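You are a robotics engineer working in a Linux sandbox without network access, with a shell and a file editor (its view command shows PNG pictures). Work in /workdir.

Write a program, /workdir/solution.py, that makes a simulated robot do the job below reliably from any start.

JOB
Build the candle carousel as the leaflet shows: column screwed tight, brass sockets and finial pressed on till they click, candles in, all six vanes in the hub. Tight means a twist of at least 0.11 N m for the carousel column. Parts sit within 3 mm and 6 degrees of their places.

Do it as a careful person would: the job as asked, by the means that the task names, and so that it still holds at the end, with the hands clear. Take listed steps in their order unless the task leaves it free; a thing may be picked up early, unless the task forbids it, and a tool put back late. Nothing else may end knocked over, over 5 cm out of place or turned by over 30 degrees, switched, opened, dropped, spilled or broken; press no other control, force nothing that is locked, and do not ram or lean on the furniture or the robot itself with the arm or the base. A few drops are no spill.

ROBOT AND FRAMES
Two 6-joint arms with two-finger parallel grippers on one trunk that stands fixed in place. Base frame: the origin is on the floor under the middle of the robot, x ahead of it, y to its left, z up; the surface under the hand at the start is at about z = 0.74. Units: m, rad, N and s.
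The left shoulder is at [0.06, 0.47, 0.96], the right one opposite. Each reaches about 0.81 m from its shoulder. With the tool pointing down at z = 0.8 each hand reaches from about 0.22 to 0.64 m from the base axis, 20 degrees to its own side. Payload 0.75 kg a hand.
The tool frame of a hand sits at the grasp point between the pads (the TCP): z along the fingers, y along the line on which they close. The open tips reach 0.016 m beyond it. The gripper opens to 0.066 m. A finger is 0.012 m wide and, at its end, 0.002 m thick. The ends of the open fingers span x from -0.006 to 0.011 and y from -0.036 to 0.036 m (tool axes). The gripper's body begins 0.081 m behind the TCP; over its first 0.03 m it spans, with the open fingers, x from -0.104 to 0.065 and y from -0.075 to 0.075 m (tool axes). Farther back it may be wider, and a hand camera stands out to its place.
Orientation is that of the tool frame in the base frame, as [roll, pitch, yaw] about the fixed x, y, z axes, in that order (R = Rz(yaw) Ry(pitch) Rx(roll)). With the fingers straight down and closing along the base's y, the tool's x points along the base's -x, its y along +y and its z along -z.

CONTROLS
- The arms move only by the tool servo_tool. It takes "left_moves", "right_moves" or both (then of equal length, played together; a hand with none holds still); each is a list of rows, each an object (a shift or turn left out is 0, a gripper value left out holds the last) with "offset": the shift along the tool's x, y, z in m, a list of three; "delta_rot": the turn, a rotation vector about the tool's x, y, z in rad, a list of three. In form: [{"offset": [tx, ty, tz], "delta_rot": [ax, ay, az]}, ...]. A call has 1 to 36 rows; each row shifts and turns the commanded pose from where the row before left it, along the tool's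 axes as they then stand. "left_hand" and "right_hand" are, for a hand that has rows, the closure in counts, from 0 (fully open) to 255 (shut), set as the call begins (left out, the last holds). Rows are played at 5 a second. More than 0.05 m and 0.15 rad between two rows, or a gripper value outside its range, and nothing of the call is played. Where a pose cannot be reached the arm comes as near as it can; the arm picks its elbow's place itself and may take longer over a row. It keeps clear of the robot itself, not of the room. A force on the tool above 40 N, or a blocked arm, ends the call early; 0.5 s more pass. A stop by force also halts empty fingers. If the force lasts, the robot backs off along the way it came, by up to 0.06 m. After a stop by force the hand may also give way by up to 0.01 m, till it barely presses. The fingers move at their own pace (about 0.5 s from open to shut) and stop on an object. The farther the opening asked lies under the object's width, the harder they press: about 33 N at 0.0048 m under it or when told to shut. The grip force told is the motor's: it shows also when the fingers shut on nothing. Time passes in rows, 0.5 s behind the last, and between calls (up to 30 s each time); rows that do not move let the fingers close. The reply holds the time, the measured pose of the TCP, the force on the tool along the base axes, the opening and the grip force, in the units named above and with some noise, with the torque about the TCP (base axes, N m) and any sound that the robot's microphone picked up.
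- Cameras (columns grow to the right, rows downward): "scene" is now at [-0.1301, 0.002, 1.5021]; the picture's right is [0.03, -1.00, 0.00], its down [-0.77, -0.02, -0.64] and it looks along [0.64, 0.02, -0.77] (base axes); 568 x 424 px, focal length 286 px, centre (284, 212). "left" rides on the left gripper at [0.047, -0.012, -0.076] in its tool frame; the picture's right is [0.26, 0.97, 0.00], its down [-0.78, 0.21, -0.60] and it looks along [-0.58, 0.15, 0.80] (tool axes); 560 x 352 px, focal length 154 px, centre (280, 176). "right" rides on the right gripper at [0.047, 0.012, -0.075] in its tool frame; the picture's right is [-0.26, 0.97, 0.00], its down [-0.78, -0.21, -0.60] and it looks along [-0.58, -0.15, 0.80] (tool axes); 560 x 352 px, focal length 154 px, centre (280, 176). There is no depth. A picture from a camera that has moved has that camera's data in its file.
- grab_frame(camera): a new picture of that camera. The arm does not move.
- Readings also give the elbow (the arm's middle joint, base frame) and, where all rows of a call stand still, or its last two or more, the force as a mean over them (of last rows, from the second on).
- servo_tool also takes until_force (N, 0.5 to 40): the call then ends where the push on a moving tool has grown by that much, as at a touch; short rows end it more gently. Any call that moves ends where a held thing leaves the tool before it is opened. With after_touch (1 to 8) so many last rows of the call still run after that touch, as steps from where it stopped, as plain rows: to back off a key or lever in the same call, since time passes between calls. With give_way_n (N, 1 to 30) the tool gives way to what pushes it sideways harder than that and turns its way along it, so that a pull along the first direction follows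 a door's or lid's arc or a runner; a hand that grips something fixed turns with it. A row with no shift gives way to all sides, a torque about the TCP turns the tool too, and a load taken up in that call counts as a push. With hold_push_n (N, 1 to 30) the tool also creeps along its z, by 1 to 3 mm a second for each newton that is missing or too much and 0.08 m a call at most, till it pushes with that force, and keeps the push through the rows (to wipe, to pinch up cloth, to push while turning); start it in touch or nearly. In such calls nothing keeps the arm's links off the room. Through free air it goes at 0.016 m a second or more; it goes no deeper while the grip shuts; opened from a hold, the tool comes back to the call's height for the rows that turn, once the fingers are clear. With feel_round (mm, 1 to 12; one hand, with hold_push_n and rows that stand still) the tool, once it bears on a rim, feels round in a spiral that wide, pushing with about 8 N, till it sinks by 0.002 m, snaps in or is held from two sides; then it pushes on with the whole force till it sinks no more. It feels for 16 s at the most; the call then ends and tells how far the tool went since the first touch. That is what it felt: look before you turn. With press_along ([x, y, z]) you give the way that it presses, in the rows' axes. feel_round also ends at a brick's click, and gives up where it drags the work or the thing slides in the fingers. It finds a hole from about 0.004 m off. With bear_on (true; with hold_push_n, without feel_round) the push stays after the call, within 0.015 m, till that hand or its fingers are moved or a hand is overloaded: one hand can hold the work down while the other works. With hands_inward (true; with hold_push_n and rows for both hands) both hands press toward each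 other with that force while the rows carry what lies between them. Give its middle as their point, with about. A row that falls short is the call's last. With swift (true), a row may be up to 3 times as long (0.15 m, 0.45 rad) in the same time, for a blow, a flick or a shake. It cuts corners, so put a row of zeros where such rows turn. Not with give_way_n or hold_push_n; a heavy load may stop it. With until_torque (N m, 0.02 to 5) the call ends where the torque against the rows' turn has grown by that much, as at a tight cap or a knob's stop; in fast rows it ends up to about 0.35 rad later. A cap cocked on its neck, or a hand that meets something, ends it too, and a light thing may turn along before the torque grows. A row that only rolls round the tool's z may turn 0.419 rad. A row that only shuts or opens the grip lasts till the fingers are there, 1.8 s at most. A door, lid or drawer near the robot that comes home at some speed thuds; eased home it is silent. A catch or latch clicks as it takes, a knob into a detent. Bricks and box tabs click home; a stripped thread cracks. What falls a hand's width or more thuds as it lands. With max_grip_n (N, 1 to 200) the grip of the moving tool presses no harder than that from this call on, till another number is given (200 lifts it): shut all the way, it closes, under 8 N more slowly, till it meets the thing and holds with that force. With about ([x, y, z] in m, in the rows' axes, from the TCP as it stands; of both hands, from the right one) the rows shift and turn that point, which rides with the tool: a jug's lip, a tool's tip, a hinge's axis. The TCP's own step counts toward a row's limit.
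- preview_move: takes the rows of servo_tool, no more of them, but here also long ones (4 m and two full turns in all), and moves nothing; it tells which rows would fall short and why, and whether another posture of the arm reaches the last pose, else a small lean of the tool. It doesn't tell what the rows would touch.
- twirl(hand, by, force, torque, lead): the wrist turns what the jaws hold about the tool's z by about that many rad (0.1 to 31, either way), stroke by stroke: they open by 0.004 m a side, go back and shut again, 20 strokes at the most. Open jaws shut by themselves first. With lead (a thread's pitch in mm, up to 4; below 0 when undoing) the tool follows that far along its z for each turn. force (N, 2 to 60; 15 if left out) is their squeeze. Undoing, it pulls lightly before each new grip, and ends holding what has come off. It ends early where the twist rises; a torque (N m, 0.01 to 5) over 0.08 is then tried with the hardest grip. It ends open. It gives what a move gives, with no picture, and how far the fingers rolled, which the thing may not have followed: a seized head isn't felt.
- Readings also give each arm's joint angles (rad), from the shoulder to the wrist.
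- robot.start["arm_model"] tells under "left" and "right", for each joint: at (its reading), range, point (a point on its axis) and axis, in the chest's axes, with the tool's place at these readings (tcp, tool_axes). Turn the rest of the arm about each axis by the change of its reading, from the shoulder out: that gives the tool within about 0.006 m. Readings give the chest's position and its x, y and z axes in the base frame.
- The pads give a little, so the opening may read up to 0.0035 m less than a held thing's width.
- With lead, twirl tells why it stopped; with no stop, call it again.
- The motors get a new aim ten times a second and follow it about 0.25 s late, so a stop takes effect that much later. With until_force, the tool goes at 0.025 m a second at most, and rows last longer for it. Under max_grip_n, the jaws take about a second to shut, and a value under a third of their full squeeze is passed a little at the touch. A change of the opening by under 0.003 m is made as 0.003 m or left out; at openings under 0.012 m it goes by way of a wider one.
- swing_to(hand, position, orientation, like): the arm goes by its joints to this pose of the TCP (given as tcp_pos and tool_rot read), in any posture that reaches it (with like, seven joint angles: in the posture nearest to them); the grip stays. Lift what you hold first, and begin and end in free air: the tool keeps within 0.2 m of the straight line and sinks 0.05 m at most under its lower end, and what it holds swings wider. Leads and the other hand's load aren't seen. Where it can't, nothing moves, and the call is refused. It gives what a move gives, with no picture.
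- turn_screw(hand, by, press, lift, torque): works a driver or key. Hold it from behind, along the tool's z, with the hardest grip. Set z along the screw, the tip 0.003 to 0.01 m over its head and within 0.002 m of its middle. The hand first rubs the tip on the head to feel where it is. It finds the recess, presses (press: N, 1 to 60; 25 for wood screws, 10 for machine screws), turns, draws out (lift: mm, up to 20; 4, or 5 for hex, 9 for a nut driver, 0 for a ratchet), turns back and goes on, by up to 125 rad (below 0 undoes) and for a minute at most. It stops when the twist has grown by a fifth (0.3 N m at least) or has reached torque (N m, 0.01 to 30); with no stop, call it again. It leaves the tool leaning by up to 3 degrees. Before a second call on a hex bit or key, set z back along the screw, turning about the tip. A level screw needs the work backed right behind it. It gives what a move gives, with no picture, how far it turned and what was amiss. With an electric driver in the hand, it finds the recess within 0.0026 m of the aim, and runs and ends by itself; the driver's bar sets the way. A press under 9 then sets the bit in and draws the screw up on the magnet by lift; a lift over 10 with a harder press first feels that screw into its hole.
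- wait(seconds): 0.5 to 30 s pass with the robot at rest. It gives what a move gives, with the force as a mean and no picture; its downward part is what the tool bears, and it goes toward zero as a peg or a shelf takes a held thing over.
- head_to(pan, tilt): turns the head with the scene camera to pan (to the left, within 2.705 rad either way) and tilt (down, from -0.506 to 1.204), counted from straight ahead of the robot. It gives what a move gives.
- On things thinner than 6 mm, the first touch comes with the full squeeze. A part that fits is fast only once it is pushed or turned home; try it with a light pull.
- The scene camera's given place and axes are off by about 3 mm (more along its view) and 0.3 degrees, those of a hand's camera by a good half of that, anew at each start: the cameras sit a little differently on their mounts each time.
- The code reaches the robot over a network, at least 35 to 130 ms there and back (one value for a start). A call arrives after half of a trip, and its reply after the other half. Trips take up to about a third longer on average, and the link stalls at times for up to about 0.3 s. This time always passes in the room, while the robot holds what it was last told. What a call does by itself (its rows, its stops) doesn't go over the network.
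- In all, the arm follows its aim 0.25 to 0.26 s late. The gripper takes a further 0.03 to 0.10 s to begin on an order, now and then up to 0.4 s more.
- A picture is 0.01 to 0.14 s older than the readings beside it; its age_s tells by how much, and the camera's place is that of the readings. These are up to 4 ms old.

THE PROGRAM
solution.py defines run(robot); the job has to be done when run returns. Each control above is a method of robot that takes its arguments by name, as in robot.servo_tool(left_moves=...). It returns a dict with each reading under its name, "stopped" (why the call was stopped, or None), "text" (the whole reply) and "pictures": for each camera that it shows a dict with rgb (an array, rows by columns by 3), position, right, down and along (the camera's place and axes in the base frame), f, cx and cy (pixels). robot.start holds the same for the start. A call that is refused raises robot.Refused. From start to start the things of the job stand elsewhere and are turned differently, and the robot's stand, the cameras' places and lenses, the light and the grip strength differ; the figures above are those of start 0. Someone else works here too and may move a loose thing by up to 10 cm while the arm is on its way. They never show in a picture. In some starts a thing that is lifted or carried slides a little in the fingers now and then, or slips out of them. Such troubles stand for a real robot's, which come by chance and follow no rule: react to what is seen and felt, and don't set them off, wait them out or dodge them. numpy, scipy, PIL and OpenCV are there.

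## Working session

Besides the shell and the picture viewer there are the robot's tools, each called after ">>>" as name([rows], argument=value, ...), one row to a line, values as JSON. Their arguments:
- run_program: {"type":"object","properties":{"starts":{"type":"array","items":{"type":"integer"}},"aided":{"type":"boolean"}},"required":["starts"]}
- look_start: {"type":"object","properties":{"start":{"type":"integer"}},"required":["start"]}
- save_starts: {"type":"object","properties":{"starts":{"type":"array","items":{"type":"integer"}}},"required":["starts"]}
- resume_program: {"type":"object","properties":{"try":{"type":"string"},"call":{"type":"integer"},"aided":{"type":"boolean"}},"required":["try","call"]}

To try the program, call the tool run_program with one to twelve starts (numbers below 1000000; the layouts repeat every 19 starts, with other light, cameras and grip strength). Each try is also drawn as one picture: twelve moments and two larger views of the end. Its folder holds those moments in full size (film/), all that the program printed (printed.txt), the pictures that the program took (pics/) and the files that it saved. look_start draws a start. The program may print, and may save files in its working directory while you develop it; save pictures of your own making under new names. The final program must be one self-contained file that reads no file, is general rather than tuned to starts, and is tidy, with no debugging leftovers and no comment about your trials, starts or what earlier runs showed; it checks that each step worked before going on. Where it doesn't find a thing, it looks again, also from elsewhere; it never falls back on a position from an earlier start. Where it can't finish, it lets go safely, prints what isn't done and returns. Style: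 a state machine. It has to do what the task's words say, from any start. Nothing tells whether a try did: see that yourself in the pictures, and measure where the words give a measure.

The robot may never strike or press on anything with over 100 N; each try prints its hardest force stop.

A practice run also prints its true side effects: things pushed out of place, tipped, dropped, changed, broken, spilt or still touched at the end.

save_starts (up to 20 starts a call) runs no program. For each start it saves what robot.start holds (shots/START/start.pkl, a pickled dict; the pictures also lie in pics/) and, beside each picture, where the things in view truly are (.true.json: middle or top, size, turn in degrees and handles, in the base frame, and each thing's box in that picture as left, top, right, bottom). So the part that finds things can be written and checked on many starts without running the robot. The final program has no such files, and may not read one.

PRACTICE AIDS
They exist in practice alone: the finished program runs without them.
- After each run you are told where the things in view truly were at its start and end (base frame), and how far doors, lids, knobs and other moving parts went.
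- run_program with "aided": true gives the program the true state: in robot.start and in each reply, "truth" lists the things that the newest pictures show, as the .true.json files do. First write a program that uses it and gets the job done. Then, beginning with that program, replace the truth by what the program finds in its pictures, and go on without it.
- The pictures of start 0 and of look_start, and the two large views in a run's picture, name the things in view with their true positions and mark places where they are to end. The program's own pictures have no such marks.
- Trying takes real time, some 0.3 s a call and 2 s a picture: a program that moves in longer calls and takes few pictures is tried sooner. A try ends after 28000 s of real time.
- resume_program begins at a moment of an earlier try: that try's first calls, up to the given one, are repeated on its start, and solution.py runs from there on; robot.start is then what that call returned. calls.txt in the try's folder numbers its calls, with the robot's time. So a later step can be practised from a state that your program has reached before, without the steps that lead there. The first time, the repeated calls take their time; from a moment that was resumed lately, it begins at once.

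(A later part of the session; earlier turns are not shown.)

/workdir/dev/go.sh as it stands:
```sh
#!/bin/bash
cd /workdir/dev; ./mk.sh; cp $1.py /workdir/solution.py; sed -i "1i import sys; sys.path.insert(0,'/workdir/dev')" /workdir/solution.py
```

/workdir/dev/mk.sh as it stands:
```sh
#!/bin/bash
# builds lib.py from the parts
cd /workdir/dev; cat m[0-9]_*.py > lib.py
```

>>> run_program(starts=[1,3,4,7,9,18])

```text
start 1: the program ran to its end; ended at 113 s after 65 calls; force stops 0; side effects: none; picture: runs/026_start1/film.png
truly, at the start (base frame, m): carousel foot middle [0.503, -0.02, 0.766], turned -90.0 degrees; chime candle middle [0.343, -0.35, 0.79], turned -90.0 degrees; chime candle middle [0.413, -0.35, 0.79], turned -90.0 degrees; chime candle middle [0.483, -0.35, 0.79], turned -90.0 degrees; chime candle middle [0.553, -0.35, 0.79], turned -90.0 degrees; fan hub middle [0.298, -0.007, 0.761], turned -81.0 degrees; fan vane middle [0.413, 0.436, 0.746], turned 148.0 degrees; fan vane middle [0.363, 0.225, 0.764], turned 0.0 degrees; fan vane middle [0.302, 0.101, 0.753], turned -57.0 degrees; fan vane middle [0.518, 0.3, 0.764], turned 0.0 degrees; fan vane middle [0.518, 0.225, 0.764], turned 0.0 degrees; fan vane middle [0.518, 0.15, 0.764], turned 0.0 degrees; carousel column middle [0.644, -0.175, 0.754], turned 8.0 degrees; candle socket middle [0.62, -0.345, 0.755], turned -114.0 degrees; candle socket middle [0.468, -0.404, 0.763], turned 4.0 degrees; candle socket middle [0.51, -0.156, 0.763], turned -153.0 degrees
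truly, at the end (base frame, m): carousel foot middle [0.503, -0.02, 0.766], turned -90.0 degrees; chime candle middle [0.343, -0.35, 0.79], turned -90.0 degrees; chime candle middle [0.413, -0.35, 0.79], turned -90.0 degrees; chime candle middle [0.483, -0.35, 0.79], turned -90.0 degrees; chime candle middle [0.553, -0.35, 0.79], turned -90.0 degrees; fan hub middle [0.298, -0.007, 0.761], turned -81.0 degrees; fan vane middle [0.413, 0.436, 0.746], turned 148.0 degrees; fan vane middle [0.363, 0.225, 0.764], turned 0.0 degrees; fan vane middle [0.302, 0.101, 0.753], turned -57.0 degrees; fan vane middle [0.518, 0.3, 0.764], turned 0.0 degrees; fan vane middle [0.518, 0.225, 0.764], turned 0.0 degrees; fan vane middle [0.518, 0.15, 0.764], turned 0.0 degrees; carousel column middle [0.644, -0.175, 0.754], turned 8.0 degrees; candle socket middle [0.62, -0.345, 0.755], turned -114.0 degrees; candle socket middle [0.468, -0.404, 0.763], turned 4.0 degrees; candle socket middle [0.51, -0.156, 0.763], turned -153.0 degrees
mat 0.54410446 0.4520000000000003 -0.01999999999999935 0.0
left [302.3 475.2 913.4] [-0.06 -0.36  2.47  0.05  0.85 -1.89] [-1.1 -1.6  1.8]
left [387.4 428.9 881. ] [ 0.3  -0.03  2.31 -0.5   0.67 -1.11] [-1.6 -0.5 -0.9]
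left [423.7 456.6 977. ] [ 0.03  0.05  1.79  0.    1.3  -1.73] [-0.6 -1.  -0.1]
left [511.4 396.8 962.1] [ 0.24  0.14  1.8  -0.24  0.85 -2.46] [3.8 1.1 5.2]
left [552.  191.2 904.5] [ 0.67  0.62  1.26 -0.51  1.02 -2.18] [-1.2  2.7 -0.8]
left [565.3 137.2 903.3] [ 0.69  0.87  0.75 -0.35  1.35 -2.43] [-0.5 -0.1 -3.3]
left [443.5 -13.2 885. ] [ 1.03  0.75  1.07 -0.53  0.97 -2.87] [ -1.2   0.9 -15.4]
left [483.7  85.7 990.8] [0.65 0.53 1.07 0.27 1.18 1.66] [-3.3  2.4 -7.7]
left [383.2  30.  898.5] [0.88 0.55 1.34 0.18 0.99 2.3 ] [-1.2  1.1 -2.7]
left [450.2  54.  926.6] [0.81 0.43 1.54 0.03 0.54 2.18] [-1.5  0.4 -2.2]
left [575.9 312.6 904.1] [0.09 0.51 1.53 0.78 0.9  1.35] [ 2.6 -0.8  1.5]
left [414.3 333.9 983.8] [ 0.09 -0.11  2.12  0.75  0.88  1.93] [-0.3  0.1  2.8]
left [347.9 341.3 964. ] [ 0.26 -0.4   2.45  0.48  0.57  2.25] [ 1.3 -0.5  5.5]
left [466.8 -43.7 920.5] [0.9  0.92 0.61 0.01 1.18 2.1 ] [ 0.6  3.4 -3. ]
right [ 346.6 -408.1  930.2] [ 0.11 -0.16  2.2   0.17  1.04 -1.83] [ 1.7  0.7 -0.3]
right [ 362.9 -240.3 1008.6] [0.4  0.06 1.75 0.5  1.35 0.17] [-1.3 -1.1 -0.9]
right [ 320.6 -157.7  958.6] [0.86 0.17 1.7  0.04 1.22 0.5 ] [ 0.  -0.3  0.9]
right [ 476.  -139.5  929.1] [0.53 0.38 1.6  0.56 0.77 1.72] [-1.2 -0.2 -1. ]
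right [ 472.  -245.7  923.8] [0.22 0.36 1.7  0.81 1.09 1.43] [ 1.  -0.2 -6. ]
right [ 578.2 -381.1  880.1] [0.17 0.5  1.5  0.   0.85 2.54] [-0.4  0.3 -0.7]
right [439.1 -90.6 913.8] [ 0.81  0.36  1.65 -0.14  0.59  2.55] [-1.1  0.7 -9.5]
right [449.7  23.1 905.9] [ 0.93  0.74  1.02 -0.1   0.92  2.34] [-1.1 -1.4 -2.1]
right [ 397.8 -317.6  875.4] [0.2  0.06 2.3  0.91 0.56 1.23] [-0.3 -0.8 -0.4]
right [ 379.4 -207.5  908.2] [ 0.82  0.03  2.22 -0.78  0.4  -2.44] [-0.9 -1.4 -1.5]
right [ 571.1 -426.6  895. ] [ 0.2   0.47  1.51 -0.38  0.95 -2.71] [-1.7  0.3 -1.6]
right [534.9 -39.2 896.3] [ 0.82  0.84  0.87 -0.34  1.03 -2.51] [-2.   0.9 -2.4]
right [461.5 -62.5 945.8] [ 0.95  0.65  1.03 -0.47  1.27 -2.19] [-1.3 -1.6 -9. ]
right [ 583.6 -185.4  929.4] [ 0.55  0.93  0.53 -0.16  1.58 -2.57] [ 0.1 -0.4  1.5]
survey 76.3483669757843
cal 51.593811988830566 {'left': 828, 'right': 627, 'scene': 55} 0.19500999578139122
saved state.pkl at call 65

start 3: the program ran to its end; ended at 118 s after 65 calls; force stops 0; side effects: none; picture: runs/026_start3/film.png
truly, at the start (base frame, m): carousel foot middle [0.548, 0.017, 0.766], turned -89.0 degrees; chime candle middle [0.392, -0.315, 0.79], turned -89.0 degrees; chime candle middle [0.462, -0.314, 0.79], turned -89.0 degrees; chime candle middle [0.532, -0.313, 0.79], turned -89.0 degrees; chime candle middle [0.602, -0.312, 0.79], turned -89.0 degrees; fan hub middle [0.41, -0.368, 0.761], turned 177.0 degrees; fan vane middle [0.335, 0.435, 0.748], turned -126.0 degrees; fan vane middle [0.405, 0.261, 0.764], turned 1.0 degrees; fan vane middle [0.406, 0.185, 0.764], turned 1.0 degrees; fan vane middle [0.546, 0.379, 0.753], turned -64.0 degrees; fan vane middle [0.56, 0.263, 0.764], turned 1.0 degrees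; fan vane middle [0.561, 0.188, 0.764], turned 1.0 degrees; carousel column middle [0.592, -0.177, 0.764], turned 3.0 degrees; candle socket middle [0.394, -0.19, 0.763], turned -93.0 degrees; candle socket middle [0.323, -0.214, 0.755], turned -133.0 degrees; candle socket middle [0.543, -0.353, 0.763], turned -78.0 degrees
truly, at the end (base frame, m): carousel foot middle [0.548, 0.017, 0.766], turned -89.0 degrees; chime candle middle [0.392, -0.315, 0.79], turned -89.0 degrees; chime candle middle [0.462, -0.314, 0.79], turned -89.0 degrees; chime candle middle [0.532, -0.313, 0.79], turned -89.0 degrees; chime candle middle [0.602, -0.312, 0.79], turned -89.0 degrees; fan hub middle [0.41, -0.368, 0.761], turned 177.0 degrees; fan vane middle [0.335, 0.435, 0.748], turned -126.0 degrees; fan vane middle [0.405, 0.261, 0.764], turned 1.0 degrees; fan vane middle [0.406, 0.185, 0.764], turned 1.0 degrees; fan vane middle [0.546, 0.379, 0.753], turned -64.0 degrees; fan vane middle [0.56, 0.263, 0.764], turned 1.0 degrees; fan vane middle [0.561, 0.188, 0.764], turned 1.0 degrees; carousel column middle [0.592, -0.177, 0.764], turned 3.0 degrees; candle socket middle [0.394, -0.19, 0.763], turned -93.0 degrees; candle socket middle [0.323, -0.214, 0.755], turned -133.0 degrees; candle socket middle [0.543, -0.353, 0.763], turned -78.0 degrees
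mat 0.44336274 0.4920000000000003 0.01600000000000068 0.0
left [356.1 510.1 904.3] [-0.09 -0.14  2.3  -0.08  0.83 -2.17] [1.6 0.3 2.1]
left [465.1 502.5 975.7] [-0.08  0.19  1.6   0.    1.35 -1.74] [-2.4 -0.3 -1.1]
left [605.1 381.  912.7] [ 0.3   0.52  1.41 -0.49  0.92 -2.92] [ 1.1  1.1 -0.5]
left [434.3 346.3 911.9] [ 0.58  0.16  1.98 -0.64  0.98 -1.73] [ 0.5  0.4 -1.9]
left [366.7 154.4 922.6] [0.72 0.29 1.66 0.2  1.1  0.34] [-1.   1.  -0.5]
left [520.4 131.4 996.9] [0.56 0.51 1.1  0.27 1.17 1.65] [ 3.4  3.3 -1.6]
left [412.6  78.  892.2] [0.79 0.49 1.44 0.18 0.95 2.28] [ 0.3  3.8 -9.2]
left [479.9  98.1 920.8] [0.72 0.4  1.59 0.04 0.53 2.17] [-0.2  3.5 -8.1]
left [569.6  34.5 916.9] [0.63 0.89 0.74 0.33 0.99 2.02] [ 0.6  2.2 -2.1]
left [500.9 -13.8 923.5] [0.83 0.89 0.67 0.01 1.16 2.1 ] [1.3 0.3 0.2]
left [624.4 541.1 930.6] [-0.14  0.69  0.93  0.06  1.37  2.81] [  1.2   3.9 -10.5]
left [458.  359.8 985.3] [ 0.02 -0.02  2.02  0.74  0.88  1.96] [3.1 1.  4.8]
left [397.  363.7 961.5] [ 0.15 -0.26  2.34  0.51  0.56  2.19] [ 3.4 -1.   3.7]
left [588.8 170.6 927.1] [ 0.64  0.97  0.5  -0.39  1.55 -2.43] [-1.1 -0.6 -2.9]
right [ 357.  -344.7  910.5] [ 0.43 -0.02  2.13 -0.04  0.99 -1.33] [ 2.4 -1.5  2.1]
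right [ 534.1 -335.2  888.4] [ 0.45  0.32  1.92 -0.98  0.54 -2.25] [-1.4  1.7 -0.6]
right [ 492.4 -232.3  881.6] [ 0.67  0.31  1.96 -1.08  0.46 -1.83] [-0.5 -2.8 -7.1]
right [513.3 -75.8 900.8] [ 0.73  0.55  1.46 -0.14  0.44 -2.86] [-4.7 -1.8 -1.3]
right [ 536.3 -200.   987.2] [ 0.67  0.47  1.2  -0.43  1.23 -2.87] [ 5.  -1.3 -8.5]
right [ 564.8 -151.9  887.6] [ 0.66  0.73  1.07 -0.35  1.06 -2.36] [-0.7 -0.1 -3.8]
right [523.2  20.7 954.4] [ 0.83  0.82  0.77 -0.09  0.93 -2.74] [-2.1 -0.7 -1.6]
right [604.1 -85.6 884. ] [0.54 0.99 0.62 0.28 1.12 2.09] [ 0.2  1.1 -3.6]
right [401.9  28.5 898.7] [ 0.99  0.64  1.2  -0.11  0.84  2.35] [-3.9  1.5 -8.9]
right [336.3  -1.7 885.8] [0.97 0.59 1.31 0.21 1.03 2.05] [-1.2 -1.4 -4.3]
right [399.6 -65.  936. ] [0.76 0.48 1.36 0.35 1.09 2.05] [-1.2 -1.  -0.6]
right [ 518.4 -280.7  936.6] [0.39 0.29 1.64 0.01 0.85 2.91] [-0.2 -2.  -3.7]
right [ 594.8 -328.6  933.7] [0.2  0.37 1.62 0.3  0.56 2.58] [-0.1  1.1 -2.6]
right [ 309.8 -253.8  924.1] [ 0.73 -0.16  2.28 -0.03  0.71  0.56] [2.1 0.8 4.7]
survey 78.70572686195374
cal 39.222370624542236 {'left': 466, 'right': 574, 'scene': 27} 0.17876524410540814
saved state.pkl at call 65

start 4: the program ran to its end; ended at 98 s after 64 calls; force stops 0; side effects: none; picture: runs/026_start4/film.png
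truly, at the start (base frame, m): carousel foot middle [0.603, 0.18, 0.766], turned -90.0 degrees; chime candle middle [0.443, -0.15, 0.79], turned -90.0 degrees; chime candle middle [0.513, -0.15, 0.79], turned -90.0 degrees; chime candle middle [0.583, -0.15, 0.79], turned -90.0 degrees; chime candle middle [0.653, -0.15, 0.79], turned -90.0 degrees; fan hub middle [0.487, -0.209, 0.761], turned 9.0 degrees; fan vane middle [0.443, 0.571, 0.751], turned -159.0 degrees; fan vane middle [0.368, 0.377, 0.749], turned -81.0 degrees; fan vane middle [0.463, 0.35, 0.764], turned 0.0 degrees; fan vane middle [0.645, 0.532, 0.753], turned -116.0 degrees; fan vane middle [0.618, 0.425, 0.764], turned 0.0 degrees; fan vane middle [0.618, 0.35, 0.764], turned 0.0 degrees; carousel column middle [0.375, 0.078, 0.761], turned 87.0 degrees; candle socket middle [0.407, 0.26, 0.763], turned 91.0 degrees; candle socket middle [0.524, 0.046, 0.763], turned -150.0 degrees; candle socket middle [0.657, -0.19, 0.763], turned 141.0 degrees
truly, at the end (base frame, m): carousel foot middle [0.603, 0.18, 0.766], turned -90.0 degrees; chime candle middle [0.443, -0.15, 0.79], turned -90.0 degrees; chime candle middle [0.513, -0.15, 0.79], turned -90.0 degrees; chime candle middle [0.583, -0.15, 0.79], turned -90.0 degrees; chime candle middle [0.653, -0.15, 0.79], turned -90.0 degrees; fan hub middle [0.487, -0.209, 0.761], turned 9.0 degrees; fan vane middle [0.443, 0.571, 0.751], turned -159.0 degrees; fan vane middle [0.368, 0.377, 0.749], turned -81.0 degrees; fan vane middle [0.463, 0.35, 0.764], turned 0.0 degrees; fan vane middle [0.645, 0.532, 0.753], turned -116.0 degrees; fan vane middle [0.618, 0.425, 0.764], turned 0.0 degrees; fan vane middle [0.618, 0.35, 0.764], turned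 0.0 degrees; carousel column middle [0.375, 0.078, 0.761], turned 87.0 degrees; candle socket middle [0.407, 0.26, 0.763], turned 91.0 degrees; candle socket middle [0.524, 0.046, 0.763], turned -150.0 degrees; candle socket middle [0.657, -0.19, 0.763], turned 141.0 degrees
mat 0.43050778 0.5480000000000004 0.18800000000000083 0.0
left [410.5 653.  904.3] [-0.45  0.15  1.93 -0.08  0.91 -2.17] [-0.6 -0.8  1.7]
left [448.6 649.5 888.9] [-0.17  0.27  1.95 -0.82  0.87 -1.6 ] [-2.  -0.1 -1.3]
left [525.  525.8 911.7] [ 0.09  0.36  1.68 -0.61  1.03 -1.87] [-0.6 -0.  -2.4]
left [633.4 302.5 888.5] [ 0.35  0.85  0.81 -0.22  1.3  -2.71] [-2.8  0.7 -2.2]
left [558.6 270.6 885.5] [0.18 0.52 1.52 0.76 0.9  1.02] [ -1.2   3.  -10.8]
left [534.8 320.9 993.9] [0.2  0.25 1.5  0.31 1.05 1.54] [-0.4  1.2 -5.1]
left [497.8 275.3 928.6] [0.4  0.16 1.96 0.13 0.41 2.05] [ 0.9  1.4 -0.8]
left [392.7 162.4 951.2] [0.74 0.15 1.8  0.03 0.83 2.38] [ 0.4  2.  -1.5]
left [650.7 291.1 956.1] [ 0.29  0.7   0.89 -0.01  1.16  2.82] [ 1.7 -2.1 -1.3]
left [630.1 203.1 869.1] [0.33 0.89 0.86 0.4  1.1  1.55] [-1.3  0.4 -1.2]
left [658.9 546.7 866.2] [-0.23  0.73  1.17  0.42  0.9   2.52] [-0.6  3.6 -8.1]
left [619.3 712.  951.2] [-0.43  0.74  0.82  0.07  1.26  2.88] [-1.6  2.5 -2.3]
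left [597.  602.1 868.6] [-0.28  0.47  1.69  0.25  0.39  2.67] [ 1.7 -1.2 -2.2]
left [522.2 491.  980.7] [-0.27  0.14  1.81  0.72  0.9   2.02] [-0.3 -1.  -0.2]
right [ 587.4 -195.5 1025.1] [ 0.58  0.68  0.71 -0.3   1.43 -1.4 ] [-1.   0.  -3.2]
right [ 534.5 -177.8  909.3] [ 0.55  0.8   0.81 -0.01  1.52 -1.14] [-3.8  0.9 -4.5]
right [561.2 -67.3 928.2] [ 0.79  0.84  0.78 -0.38  1.15 -2.11] [2.7 0.8 2.3]
right [588.2 -96.4 893.5] [ 0.67  0.87  0.8  -0.23  1.05 -2.34] [-2.6  0.5 -7.2]
right [ 597.2 -143.6  889.8] [ 0.53  0.78  0.93  0.05  1.01 -2.72] [ -2.9  -0.5 -16.9]
right [ 631.5 -202.7  909.3] [ 0.44  0.94  0.58 -0.01  1.35 -2.77] [-1.2  1.3 -1.2]
right [458.4  90.9 890. ] [ 0.97  1.03  0.55 -0.07  1.07 -2.5 ] [1.7 4.1 3. ]
right [ 545.8 -105.3  952.6] [ 0.81  0.7   0.95 -0.56  1.18 -2.08] [-2.  -0.3 -9.4]
right [493.9 -79.2 972.5] [ 0.74  0.42  1.4  -0.05  0.71 -2.75] [-1.   0.9 -1.8]
right [448.4  61.9 951.1] [ 1.05  0.93  0.57 -0.39  1.23 -0.86] [-0.7  1.7  8.6]
right [523.6  17.  886.6] [0.76 0.89 0.81 0.21 0.89 1.36] [-0.2 -0.8 -7.5]
right [378.7 102.2 989.2] [ 1.07  0.65  0.96 -0.01  0.86  1.94] [ 3.7 -1.1 -3.2]
right [378.2  49.  916.6] [ 1.04  0.59  1.27 -0.08  0.73  2.86] [ 3.1 -0.7 -1. ]
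right [ 540.8 -102.4  878.4] [0.59 0.66 1.3  0.31 0.69 2.55] [-0.2 -1.5  3.8]
survey 69.3266088962555
cal 48.35723161697388 {'left': 739, 'right': 879, 'scene': 28} 0.1958552675380158
saved state.pkl at call 64

start 7: the program ran to its end; ended at 104 s after 63 calls; force stops 0; side effects: none; picture: runs/026_start7/film.png
truly, at the start (base frame, m): carousel foot middle [0.553, 0.03, 0.766], turned -90.0 degrees; chime candle middle [0.393, -0.3, 0.79], turned -90.0 degrees; chime candle middle [0.463, -0.3, 0.79], turned -90.0 degrees; chime candle middle [0.533, -0.3, 0.79], turned -90.0 degrees; chime candle middle [0.603, -0.3, 0.79], turned -90.0 degrees; fan hub middle [0.329, -0.373, 0.757], turned 147.0 degrees; fan vane middle [0.342, 0.387, 0.751], turned 30.0 degrees; fan vane middle [0.478, 0.481, 0.746], turned 14.0 degrees; fan vane middle [0.363, 0.126, 0.753], turned -37.0 degrees; fan vane middle [0.568, 0.35, 0.764], turned 0.0 degrees; fan vane middle [0.731, 0.291, 0.746], turned 140.0 degrees; fan vane middle [0.568, 0.2, 0.764], turned 0.0 degrees; carousel column middle [0.386, 0.017, 0.764], turned -176.0 degrees; candle socket middle [0.669, -0.209, 0.754], turned -70.0 degrees; candle socket middle [0.445, -0.118, 0.763], turned -89.0 degrees; candle socket middle [0.425, -0.398, 0.753], turned 110.0 degrees
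truly, at the end (base frame, m): carousel foot middle [0.553, 0.03, 0.766], turned -90.0 degrees; chime candle middle [0.393, -0.3, 0.79], turned -90.0 degrees; chime candle middle [0.463, -0.3, 0.79], turned -90.0 degrees; chime candle middle [0.533, -0.3, 0.79], turned -90.0 degrees; fan hub middle [0.329, -0.373, 0.757], turned 147.0 degrees; fan vane middle [0.342, 0.387, 0.751], turned 30.0 degrees; fan vane middle [0.478, 0.481, 0.746], turned 14.0 degrees; fan vane middle [0.363, 0.126, 0.753], turned -37.0 degrees; fan vane middle [0.568, 0.35, 0.764], turned 0.0 degrees; fan vane middle [0.731, 0.291, 0.746], turned 140.0 degrees; fan vane middle [0.568, 0.2, 0.764], turned 0.0 degrees; carousel column middle [0.386, 0.017, 0.764], turned -176.0 degrees; candle socket middle [0.669, -0.328, 0.754], turned 119.0 degrees; candle socket middle [0.445, -0.118, 0.763], turned -89.0 degrees; candle socket middle [0.425, -0.398, 0.753], turned 110.0 degrees; brass finial middle [0.391, -0.129, 0.759], turned -75.0 degrees
mat 0.5027116 0.49600000000000033 0.02800000000000069 0.0
left [358.4 520.9 903.9] [-0.12 -0.12  2.28 -0.08  0.84 -2.17] [-0.2  1.4  1.5]
left [473.2 516.3 977.1] [-0.12  0.21  1.57  0.    1.36 -1.74] [ 0.5 -2.2  0.1]
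left [603.1 389.5 911.4] [ 0.28  0.52  1.41 -0.49  0.92 -2.92] [-3.2  0.1 -1.9]
left [609.7 229.  903.7] [ 0.55  0.73  1.05 -0.48  1.1  -2.25] [ 0.2 -2.6 -1.4]
left [442.4 352.8 911.1] [ 0.54  0.17  1.96 -0.64  0.99 -1.74] [ 1.2 -5.  -2.9]
left [371.4 168.6 924.8] [0.69 0.27 1.69 0.2  1.09 0.33] [-0.4  1.1  1.6]
left [518.5 145.  996.9] [0.53 0.48 1.15 0.27 1.16 1.64] [ 0.3  3.5 -1.8]
left [412.2  87.1 892.1] [0.77 0.46 1.48 0.19 0.93 2.27] [-1.3 -0.3 -9.6]
left [480.9 109.6 921.1] [0.7  0.38 1.62 0.04 0.52 2.17] [-0.3  2.4 -7.9]
left [502.8  -1.1 920.2] [0.82 0.85 0.75 0.01 1.12 2.1 ] [ 1.1  2.  -3.2]
left [572.3  41.6 950.9] [ 0.72  0.94  0.49 -0.1   1.21  2.22] [-2.8  1.2 -2.9]
left [620.6 551.4 932.6] [-0.16  0.71  0.89  0.05  1.39  2.82] [-5.5  3.1 -8.7]
left [618.4 414.8 979.7] [-0.02  0.46  1.27  0.41  1.05  1.77] [ 1.   1.5 -4.3]
left [403.4 371.9 964.9] [ 0.13 -0.25  2.32  0.51  0.56  2.19] [ 3.1 -0.5  6.7]
right [ 592.3 -397.   903.7] [-0.05  0.46  1.59  0.76  0.79  1.76] [ 0.3 -1.7 -2. ]
right [ 545.4 -200.9  944. ] [0.39 0.43 1.43 0.46 0.84 1.8 ] [ -3.8  -3.6 -14. ]
right [ 575.6 -165.2  979. ] [0.45 0.63 0.96 0.28 1.18 2.94] [0.3 0.  0.4]
right [468.4 -15.2 897.1] [ 0.85  0.59  1.3  -0.05  0.66  2.77] [ -0.1  -0.7 -16. ]
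right [348.1  34.9 875.8] [ 1.06  0.69  1.16 -0.05  1.    2.54] [-1.   1.2  0.6]
right [432.1  36.1 917.2] [ 1.01  0.8   0.86 -0.26  1.12  2.47] [ 1.8 -1.1 -0.9]
right [ 392.1 -222.9  869.5] [0.38 0.35 1.85 0.66 1.05 0.2 ] [-1.7 -1.4 -6. ]
right [ 470.5 -341.   915.3] [ 0.3   0.31  1.63  0.02  1.19 -1.43] [ 1.9 -2.3 -3.1]
right [ 580.  -253.5  952.1] [ 0.47  0.4   1.51 -0.35  0.68 -2.69] [-0.8 -0.9 -0.3]
right [ 522.2 -189.8  903.7] [ 0.66  0.46  1.56 -0.45  0.76 -2.33] [3.6 0.1 5.4]
right [ 472.6 -223.6  915.1] [ 0.64  0.19  1.98 -0.65  0.41 -2.62] [ 0.3 -1.8 -1.5]
right [ 355.2 -342.9  891.6] [ 0.73 -0.13  2.57 -1.31  0.56 -1.37] [1.8 3.7 2.7]
right [525.1 -68.3 951.4] [ 0.77  0.72  0.88 -0.19  1.18 -2.44] [ 1.3 -0.8 -2.2]
right [562.1 -36.5 956.5] [ 0.74  0.9   0.57 -0.09  1.19 -2.93] [-1.3 -0.8 -0.2]
survey 69.82375526428223
cal 47.70737886428833 {'left': 398, 'right': 610, 'scene': 15} 0.18947495984868673
saved state.pkl at call 63

start 9: the program ran to its end; ended at 114 s after 64 calls; force stops 0; side effects: none; picture: runs/026_start9/film.png
truly, at the start (base frame, m): carousel foot middle [0.503, -0.07, 0.766], turned -90.0 degrees; chime candle middle [0.343, -0.4, 0.79], turned -90.0 degrees; chime candle middle [0.413, -0.4, 0.79], turned -90.0 degrees; chime candle middle [0.483, -0.4, 0.79], turned -90.0 degrees; chime candle middle [0.553, -0.4, 0.79], turned -90.0 degrees; fan hub middle [0.28, -0.343, 0.759], turned -72.0 degrees; fan vane middle [0.363, 0.25, 0.764], turned 0.0 degrees; fan vane middle [0.363, 0.175, 0.764], turned 0.0 degrees; fan vane middle [0.404, 0.379, 0.746], turned 143.0 degrees; fan vane middle [0.518, 0.25, 0.764], turned 0.0 degrees; fan vane middle [0.518, 0.175, 0.764], turned 0.0 degrees; fan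 vane middle [0.518, 0.1, 0.764], turned 0.0 degrees; carousel column middle [0.642, -0.408, 0.754], turned -36.0 degrees; candle socket middle [0.276, -0.24, 0.754], turned 92.0 degrees; candle socket middle [0.324, -0.178, 0.763], turned 37.0 degrees; candle socket middle [0.481, -0.495, 0.753], turned 152.0 degrees
truly, at the end (base frame, m): carousel foot middle [0.503, -0.07, 0.766], turned -90.0 degrees; chime candle middle [0.343, -0.4, 0.79], turned -90.0 degrees; chime candle middle [0.413, -0.4, 0.79], turned -90.0 degrees; chime candle middle [0.483, -0.4, 0.79], turned -90.0 degrees; chime candle middle [0.553, -0.4, 0.79], turned -90.0 degrees; fan hub middle [0.28, -0.343, 0.759], turned -72.0 degrees; fan vane middle [0.363, 0.25, 0.764], turned 0.0 degrees; fan vane middle [0.363, 0.175, 0.764], turned 0.0 degrees; fan vane middle [0.404, 0.379, 0.746], turned 143.0 degrees; fan vane middle [0.518, 0.25, 0.764], turned 0.0 degrees; fan vane middle [0.518, 0.175, 0.764], turned 0.0 degrees; fan vane middle [0.518, 0.1, 0.764], turned 0.0 degrees; carousel column middle [0.642, -0.408, 0.754], turned -36.0 degrees; candle socket middle [0.276, -0.24, 0.754], turned 92.0 degrees; candle socket middle [0.324, -0.178, 0.763], turned 37.0 degrees; candle socket middle [0.481, -0.495, 0.753], turned 152.0 degrees
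mat 0.51195 0.4440000000000003 -0.0799999999999994 0.0
left [316.6 409.5 889.7] [-0.08 -0.34  2.69  0.91  0.54  1.47] [1.1 0.4 1.7]
left [324.6 306.5 955.8] [ 0.4  -0.39  2.45  0.48  0.57  2.25] [-2.9  2.3 -1.4]
left [384.7 389.9 883.8] [ 0.42 -0.02  2.3  -0.5   0.67 -1.11] [-1.4 -0.2  1.2]
left [498.8 345.8 955.8] [ 0.35  0.15  1.78 -0.24  0.85 -2.46] [-0.8  0.5 -1. ]
left [429.2 195.1 938.6] [ 0.79  0.22  1.78 -0.46  0.87 -2.61] [-0.2  1.7  1.3]
left [490.4  52.2 900.2] [ 0.81  0.55  1.43 -0.23  0.54 -2.6 ] [-0.5  0.1 -2.9]
left [532.3 134.3 902.2] [ 0.76  0.66  1.19 -0.5   1.05 -2.2 ] [-0.3  0.7 -2.2]
left [383.4 -49.4 938.8] [ 1.16  0.7   1.02 -0.54  1.08 -2.63] [-0.4  1.3 -2.8]
left [541.7  86.2 902.5] [ 0.79  0.94  0.62 -0.35  1.41 -2.46] [ 1.2  1.9 -3. ]
left [487.1  16.3 988. ] [0.74 0.76 0.66 0.24 1.35 1.73] [  2.4  -1.4 -10.6]
left [382.  -35.8 893.3] [0.96 0.75 0.98 0.15 1.14 2.37] [ 0.2 -0.2 -8.3]
left [450.   -7.1 922.4] [0.89 0.58 1.28 0.01 0.65 2.22] [-0.5  2.4 -6.6]
left [280.1 -46.2 929.6] [ 1.22  0.46  1.43 -0.2   0.79  2.46] [ 0.8  0.5 -2.8]
left [588.5 442.4 941.3] [0.03 0.53 1.21 0.06 1.25 2.8 ] [ 0.3 -0.6  0.2]
right [ 322.  -395.   935.3] [ 0.05 -0.43  2.52  0.49  0.7   1.98] [-0.1 -0.5  2.3]
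right [ 438.  -321.5  929.7] [0.17 0.05 2.07 0.66 0.73 1.54] [-2.9  0.1 -0.2]
right [ 564.7 -471.7  868. ] [-0.03  0.42  1.68  0.13  0.69  2.4 ] [ 0.7 -2.1 -2.1]
right [ 493.1 -210.4  883.8] [0.5  0.38 1.67 0.16 0.73 2.5 ] [-1.1 -1.  -9.8]
right [397.4 -80.4 899.7] [ 0.86  0.52  1.37 -0.    1.1   2.43] [-1.7 -0.1 -1.9]
right [294.7 -39.5 881.4] [0.99 0.41 1.6  0.24 0.92 2.39] [ -0.8  -0.6 -10.1]
right [ 287.4 -187.5  957.2] [0.87 0.03 1.88 0.04 1.18 0.48] [-0.5 -0.2 -0.4]
right [ 450.4 -219.3  912.5] [ 0.76  0.23  1.93 -0.78  0.68 -2.15] [0.4 0.5 1.1]
right [ 481.1 -327.4  916.4] [ 0.44  0.09  2.12 -0.72  0.38 -2.55] [ 0.4 -0.6 -0.5]
right [ 515.9 -385.5  927.8] [ 0.25  0.12  2.02 -0.36  0.4  -2.82] [ 0.4 -1.9  1.6]
right [ 298.9 -491.9  901.2] [ 0.24 -0.42  2.66 -0.66  0.7  -1.85] [1.2 0.8 2.6]
right [ 496.7 -135.2  908. ] [ 0.83  0.54  1.42 -0.64  0.94 -2.22] [-2.2  0.8 -1.2]
right [498.9 -57.6 965. ] [ 0.82  0.78  0.71 -0.21  1.4  -2.61] [-2.6  1.8 -1.7]
right [605.7 -74.8 906.8] [ 0.65  0.99  0.54 -0.09  1.15  2.31] [ 0.5  0.8 -1.2]
survey 76.2228524684906
cal 51.275712966918945 {'left': 489, 'right': 422, 'scene': 21} 0.17375051856067772
saved state.pkl at call 64

start 18: the program ran to its end; ended at 100 s after 63 calls; force stops 0; side effects: none; picture: runs/026_start18/film.png
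truly, at the start (base frame, m): carousel foot middle [0.503, 0.08, 0.766], turned -90.0 degrees; chime candle middle [0.343, -0.25, 0.79], turned -90.0 degrees; chime candle middle [0.413, -0.25, 0.79], turned -90.0 degrees; chime candle middle [0.483, -0.25, 0.79], turned -90.0 degrees; chime candle middle [0.553, -0.25, 0.79], turned -90.0 degrees; fan hub middle [0.525, -0.143, 0.761], turned -17.0 degrees; fan vane middle [0.383, 0.484, 0.751], turned -6.0 degrees; fan vane middle [0.363, 0.325, 0.764], turned 0.0 degrees; fan vane middle [0.287, 0.235, 0.751], turned -64.0 degrees; fan vane middle [0.518, 0.4, 0.764], turned 0.0 degrees; fan vane middle [0.518, 0.325, 0.764], turned 0.0 degrees; fan vane middle [0.619, 0.235, 0.751], turned -109.0 degrees; carousel column middle [0.521, 0.216, 0.767], turned 40.0 degrees; candle socket middle [0.521, -0.302, 0.763], turned -47.0 degrees; candle socket middle [0.594, -0.278, 0.763], turned -49.0 degrees; candle socket middle [0.62, -0.181, 0.754], turned 142.0 degrees
truly, at the end (base frame, m): carousel foot middle [0.503, 0.08, 0.766], turned -90.0 degrees; chime candle middle [0.343, -0.25, 0.79], turned -90.0 degrees; chime candle middle [0.413, -0.25, 0.79], turned -90.0 degrees; chime candle middle [0.483, -0.25, 0.79], turned -90.0 degrees; chime candle middle [0.553, -0.25, 0.79], turned -90.0 degrees; fan hub middle [0.525, -0.143, 0.761], turned -17.0 degrees; fan vane middle [0.383, 0.484, 0.751], turned -6.0 degrees; fan vane middle [0.363, 0.325, 0.764], turned 0.0 degrees; fan vane middle [0.287, 0.235, 0.751], turned -64.0 degrees; fan vane middle [0.518, 0.4, 0.764], turned 0.0 degrees; fan vane middle [0.518, 0.325, 0.764], turned 0.0 degrees; fan vane middle [0.619, 0.235, 0.751], turned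 -109.0 degrees; carousel column middle [0.521, 0.216, 0.767], turned 40.0 degrees; candle socket middle [0.521, -0.302, 0.763], turned -47.0 degrees; candle socket middle [0.594, -0.278, 0.763], turned -49.0 degrees; candle socket middle [0.62, -0.181, 0.754], turned 142.0 degrees
mat 0.52530104 0.4440000000000003 0.08000000000000074 0.0
left [305.9 558.7 903.8] [-0.3  -0.26  2.42 -0.08  0.84 -2.17] [0.5 0.8 1.5]
left [401.7 413.1 914.8] [ 0.46  0.04  2.14 -0.65  0.99 -1.65] [-0.4  1.6  0.9]
left [548.  434.6 911.3] [ 0.23  0.33  1.72 -0.55  0.81 -2.84] [-0.6 -1.  -1.8]
left [554.3 226.4 926.6] [ 0.59  0.66  1.06 -0.41  1.33 -2.28] [-4.3 -1.6 -3.5]
left [319.1 216.9 921.1] [0.67 0.05 1.99 0.21 1.02 0.28] [-0.9 -1.3 -2. ]
left [468.4 194.8 998.6] [0.49 0.24 1.53 0.31 1.04 1.53] [0.3 1.9 0.2]
left [432.2 159.1 926.9] [0.68 0.18 1.93 0.12 0.41 2.06] [-0.1  0.4 -1.9]
left [449.5  50.4 923.1] [0.82 0.53 1.32 0.01 0.86 2.09] [-1.3  0.7 -0.2]
left [411.9  43.2 946.1] [ 0.96  0.49  1.28 -0.25  1.05  2.58] [-0.1  1.8 -7.7]
left [533.2  97.6 869.7] [0.55 0.76 1.1  0.43 0.99 1.49] [ 1.8  1.5 -0.5]
left [565.7 600.4 934. ] [-0.27  0.51  1.25  0.06  1.24  2.79] [-1.1  2.1 -7.2]
left [454.1 632.3 875.5] [-0.56  0.21  2.04  0.63  0.64  2.43] [ 2.2 -1.6 -1.8]
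left [408.9 407.1 982.8] [-0.13 -0.19  2.21  0.76  0.88  1.92] [-0.7 -1.3  2.1]
left [377.6 408.7 874.8] [-0.02 -0.06  2.42  0.72  0.56  1.43] [0.3 1.6 1.4]
right [ 410.1 -174.4  905.8] [0.47 0.26 1.92 0.86 0.77 1.54] [ 0.9 -1.4  0. ]
right [ 432.9 -100.4  928.5] [0.64 0.37 1.62 0.57 0.76 1.71] [-1.1 -1.9 -1.5]
right [ 330.  -194.   952.2] [0.73 0.1  1.81 0.16 1.17 0.39] [ 0.4 -2.  -2.9]
right [ 272.1 -295.   904.3] [ 0.9  -0.16  2.34 -0.37  0.95 -1.29] [-0.   2.2  0.5]
right [ 447.3 -200.3  942.2] [ 0.83  0.41  1.49 -0.56  1.27 -1.77] [ 0.6 -1.2  0.3]
right [ 527.3 -214.9  923.9] [ 0.62  0.47  1.42 -0.39  1.   -2.61] [ 0.4  0.9 -0.9]
right [ 586.1 -194.4  897.9] [ 0.58  0.64  1.24 -0.39  0.88 -2.42] [ 0.2 -0.6 -0.7]
right [429.4   8.5 917.7] [ 1.07  0.79  0.91 -0.54  1.23 -1.87] [-1.1 -0.1 -3.5]
right [489.3   5.7 890.1] [ 0.93  0.98  0.61 -0.32  1.26 -2.44] [-0.9 -1.4 -1.5]
right [291.8  16.8 923.6] [ 1.13  0.62  1.07 -0.01  1.35  0.91] [ -0.3  -1.3 -10.8]
right [365.3  75.4 934.8] [1.04 0.69 1.02 0.08 0.97 2.33] [1.2 1.2 2.2]
right [453.1  65.2 916.1] [ 0.95  0.8   0.93 -0.05  0.83  2.76] [-0.1  0.5  2.8]
right [500.8 -47.9 953.1] [0.62 0.69 0.95 0.5  1.16 1.61] [  0.6  -0.2 -10.5]
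right [ 591.9 -345.5  889. ] [0.14 0.54 1.4  0.31 0.93 2.77] [ 1.1  0.6 -3.2]
survey 70.14715003967285
cal 46.87659502029419 {'left': 929, 'right': 581, 'scene': 74} 0.18128764016252658
saved state.pkl at call 63
```

```bash
cd /workdir/dev; tail -14 /tmp/mon.txt; sed -i 's/; print(a.hand,mm(a.T.*$//; s/ print(.mat.,s,x,y,yaw);//' s1.py; ./go.sh s1; grep -n print s1.py | cut -c1-100
```

```text
34:    print('survey',time.time()-t0); t0=time.time(); S.X,n=rig.calibrate(V); print('cal',time.timetail: cannot open '/tmp/mon.txt' for reading: No such file or directory
```

```bash
cd /workdir/dev; sed -i 's#/tmp/mon.txt#/workdir/v/mon.txt#' mon.sh; (setsid nohup bash mon.sh >/workdir/v/mon.err 2>&1 &) ; sleep 2; cat /workdir/v/mon.txt /workdir/v/mon.err; free -m | head -2
```

```text
bash: line 213: setsid: command not found
               total        used        free      shared  buff/cache   available
Mem:            3984         351        3245          13         611        3632cat: /workdir/v/mon.txt: No such file or directory
```

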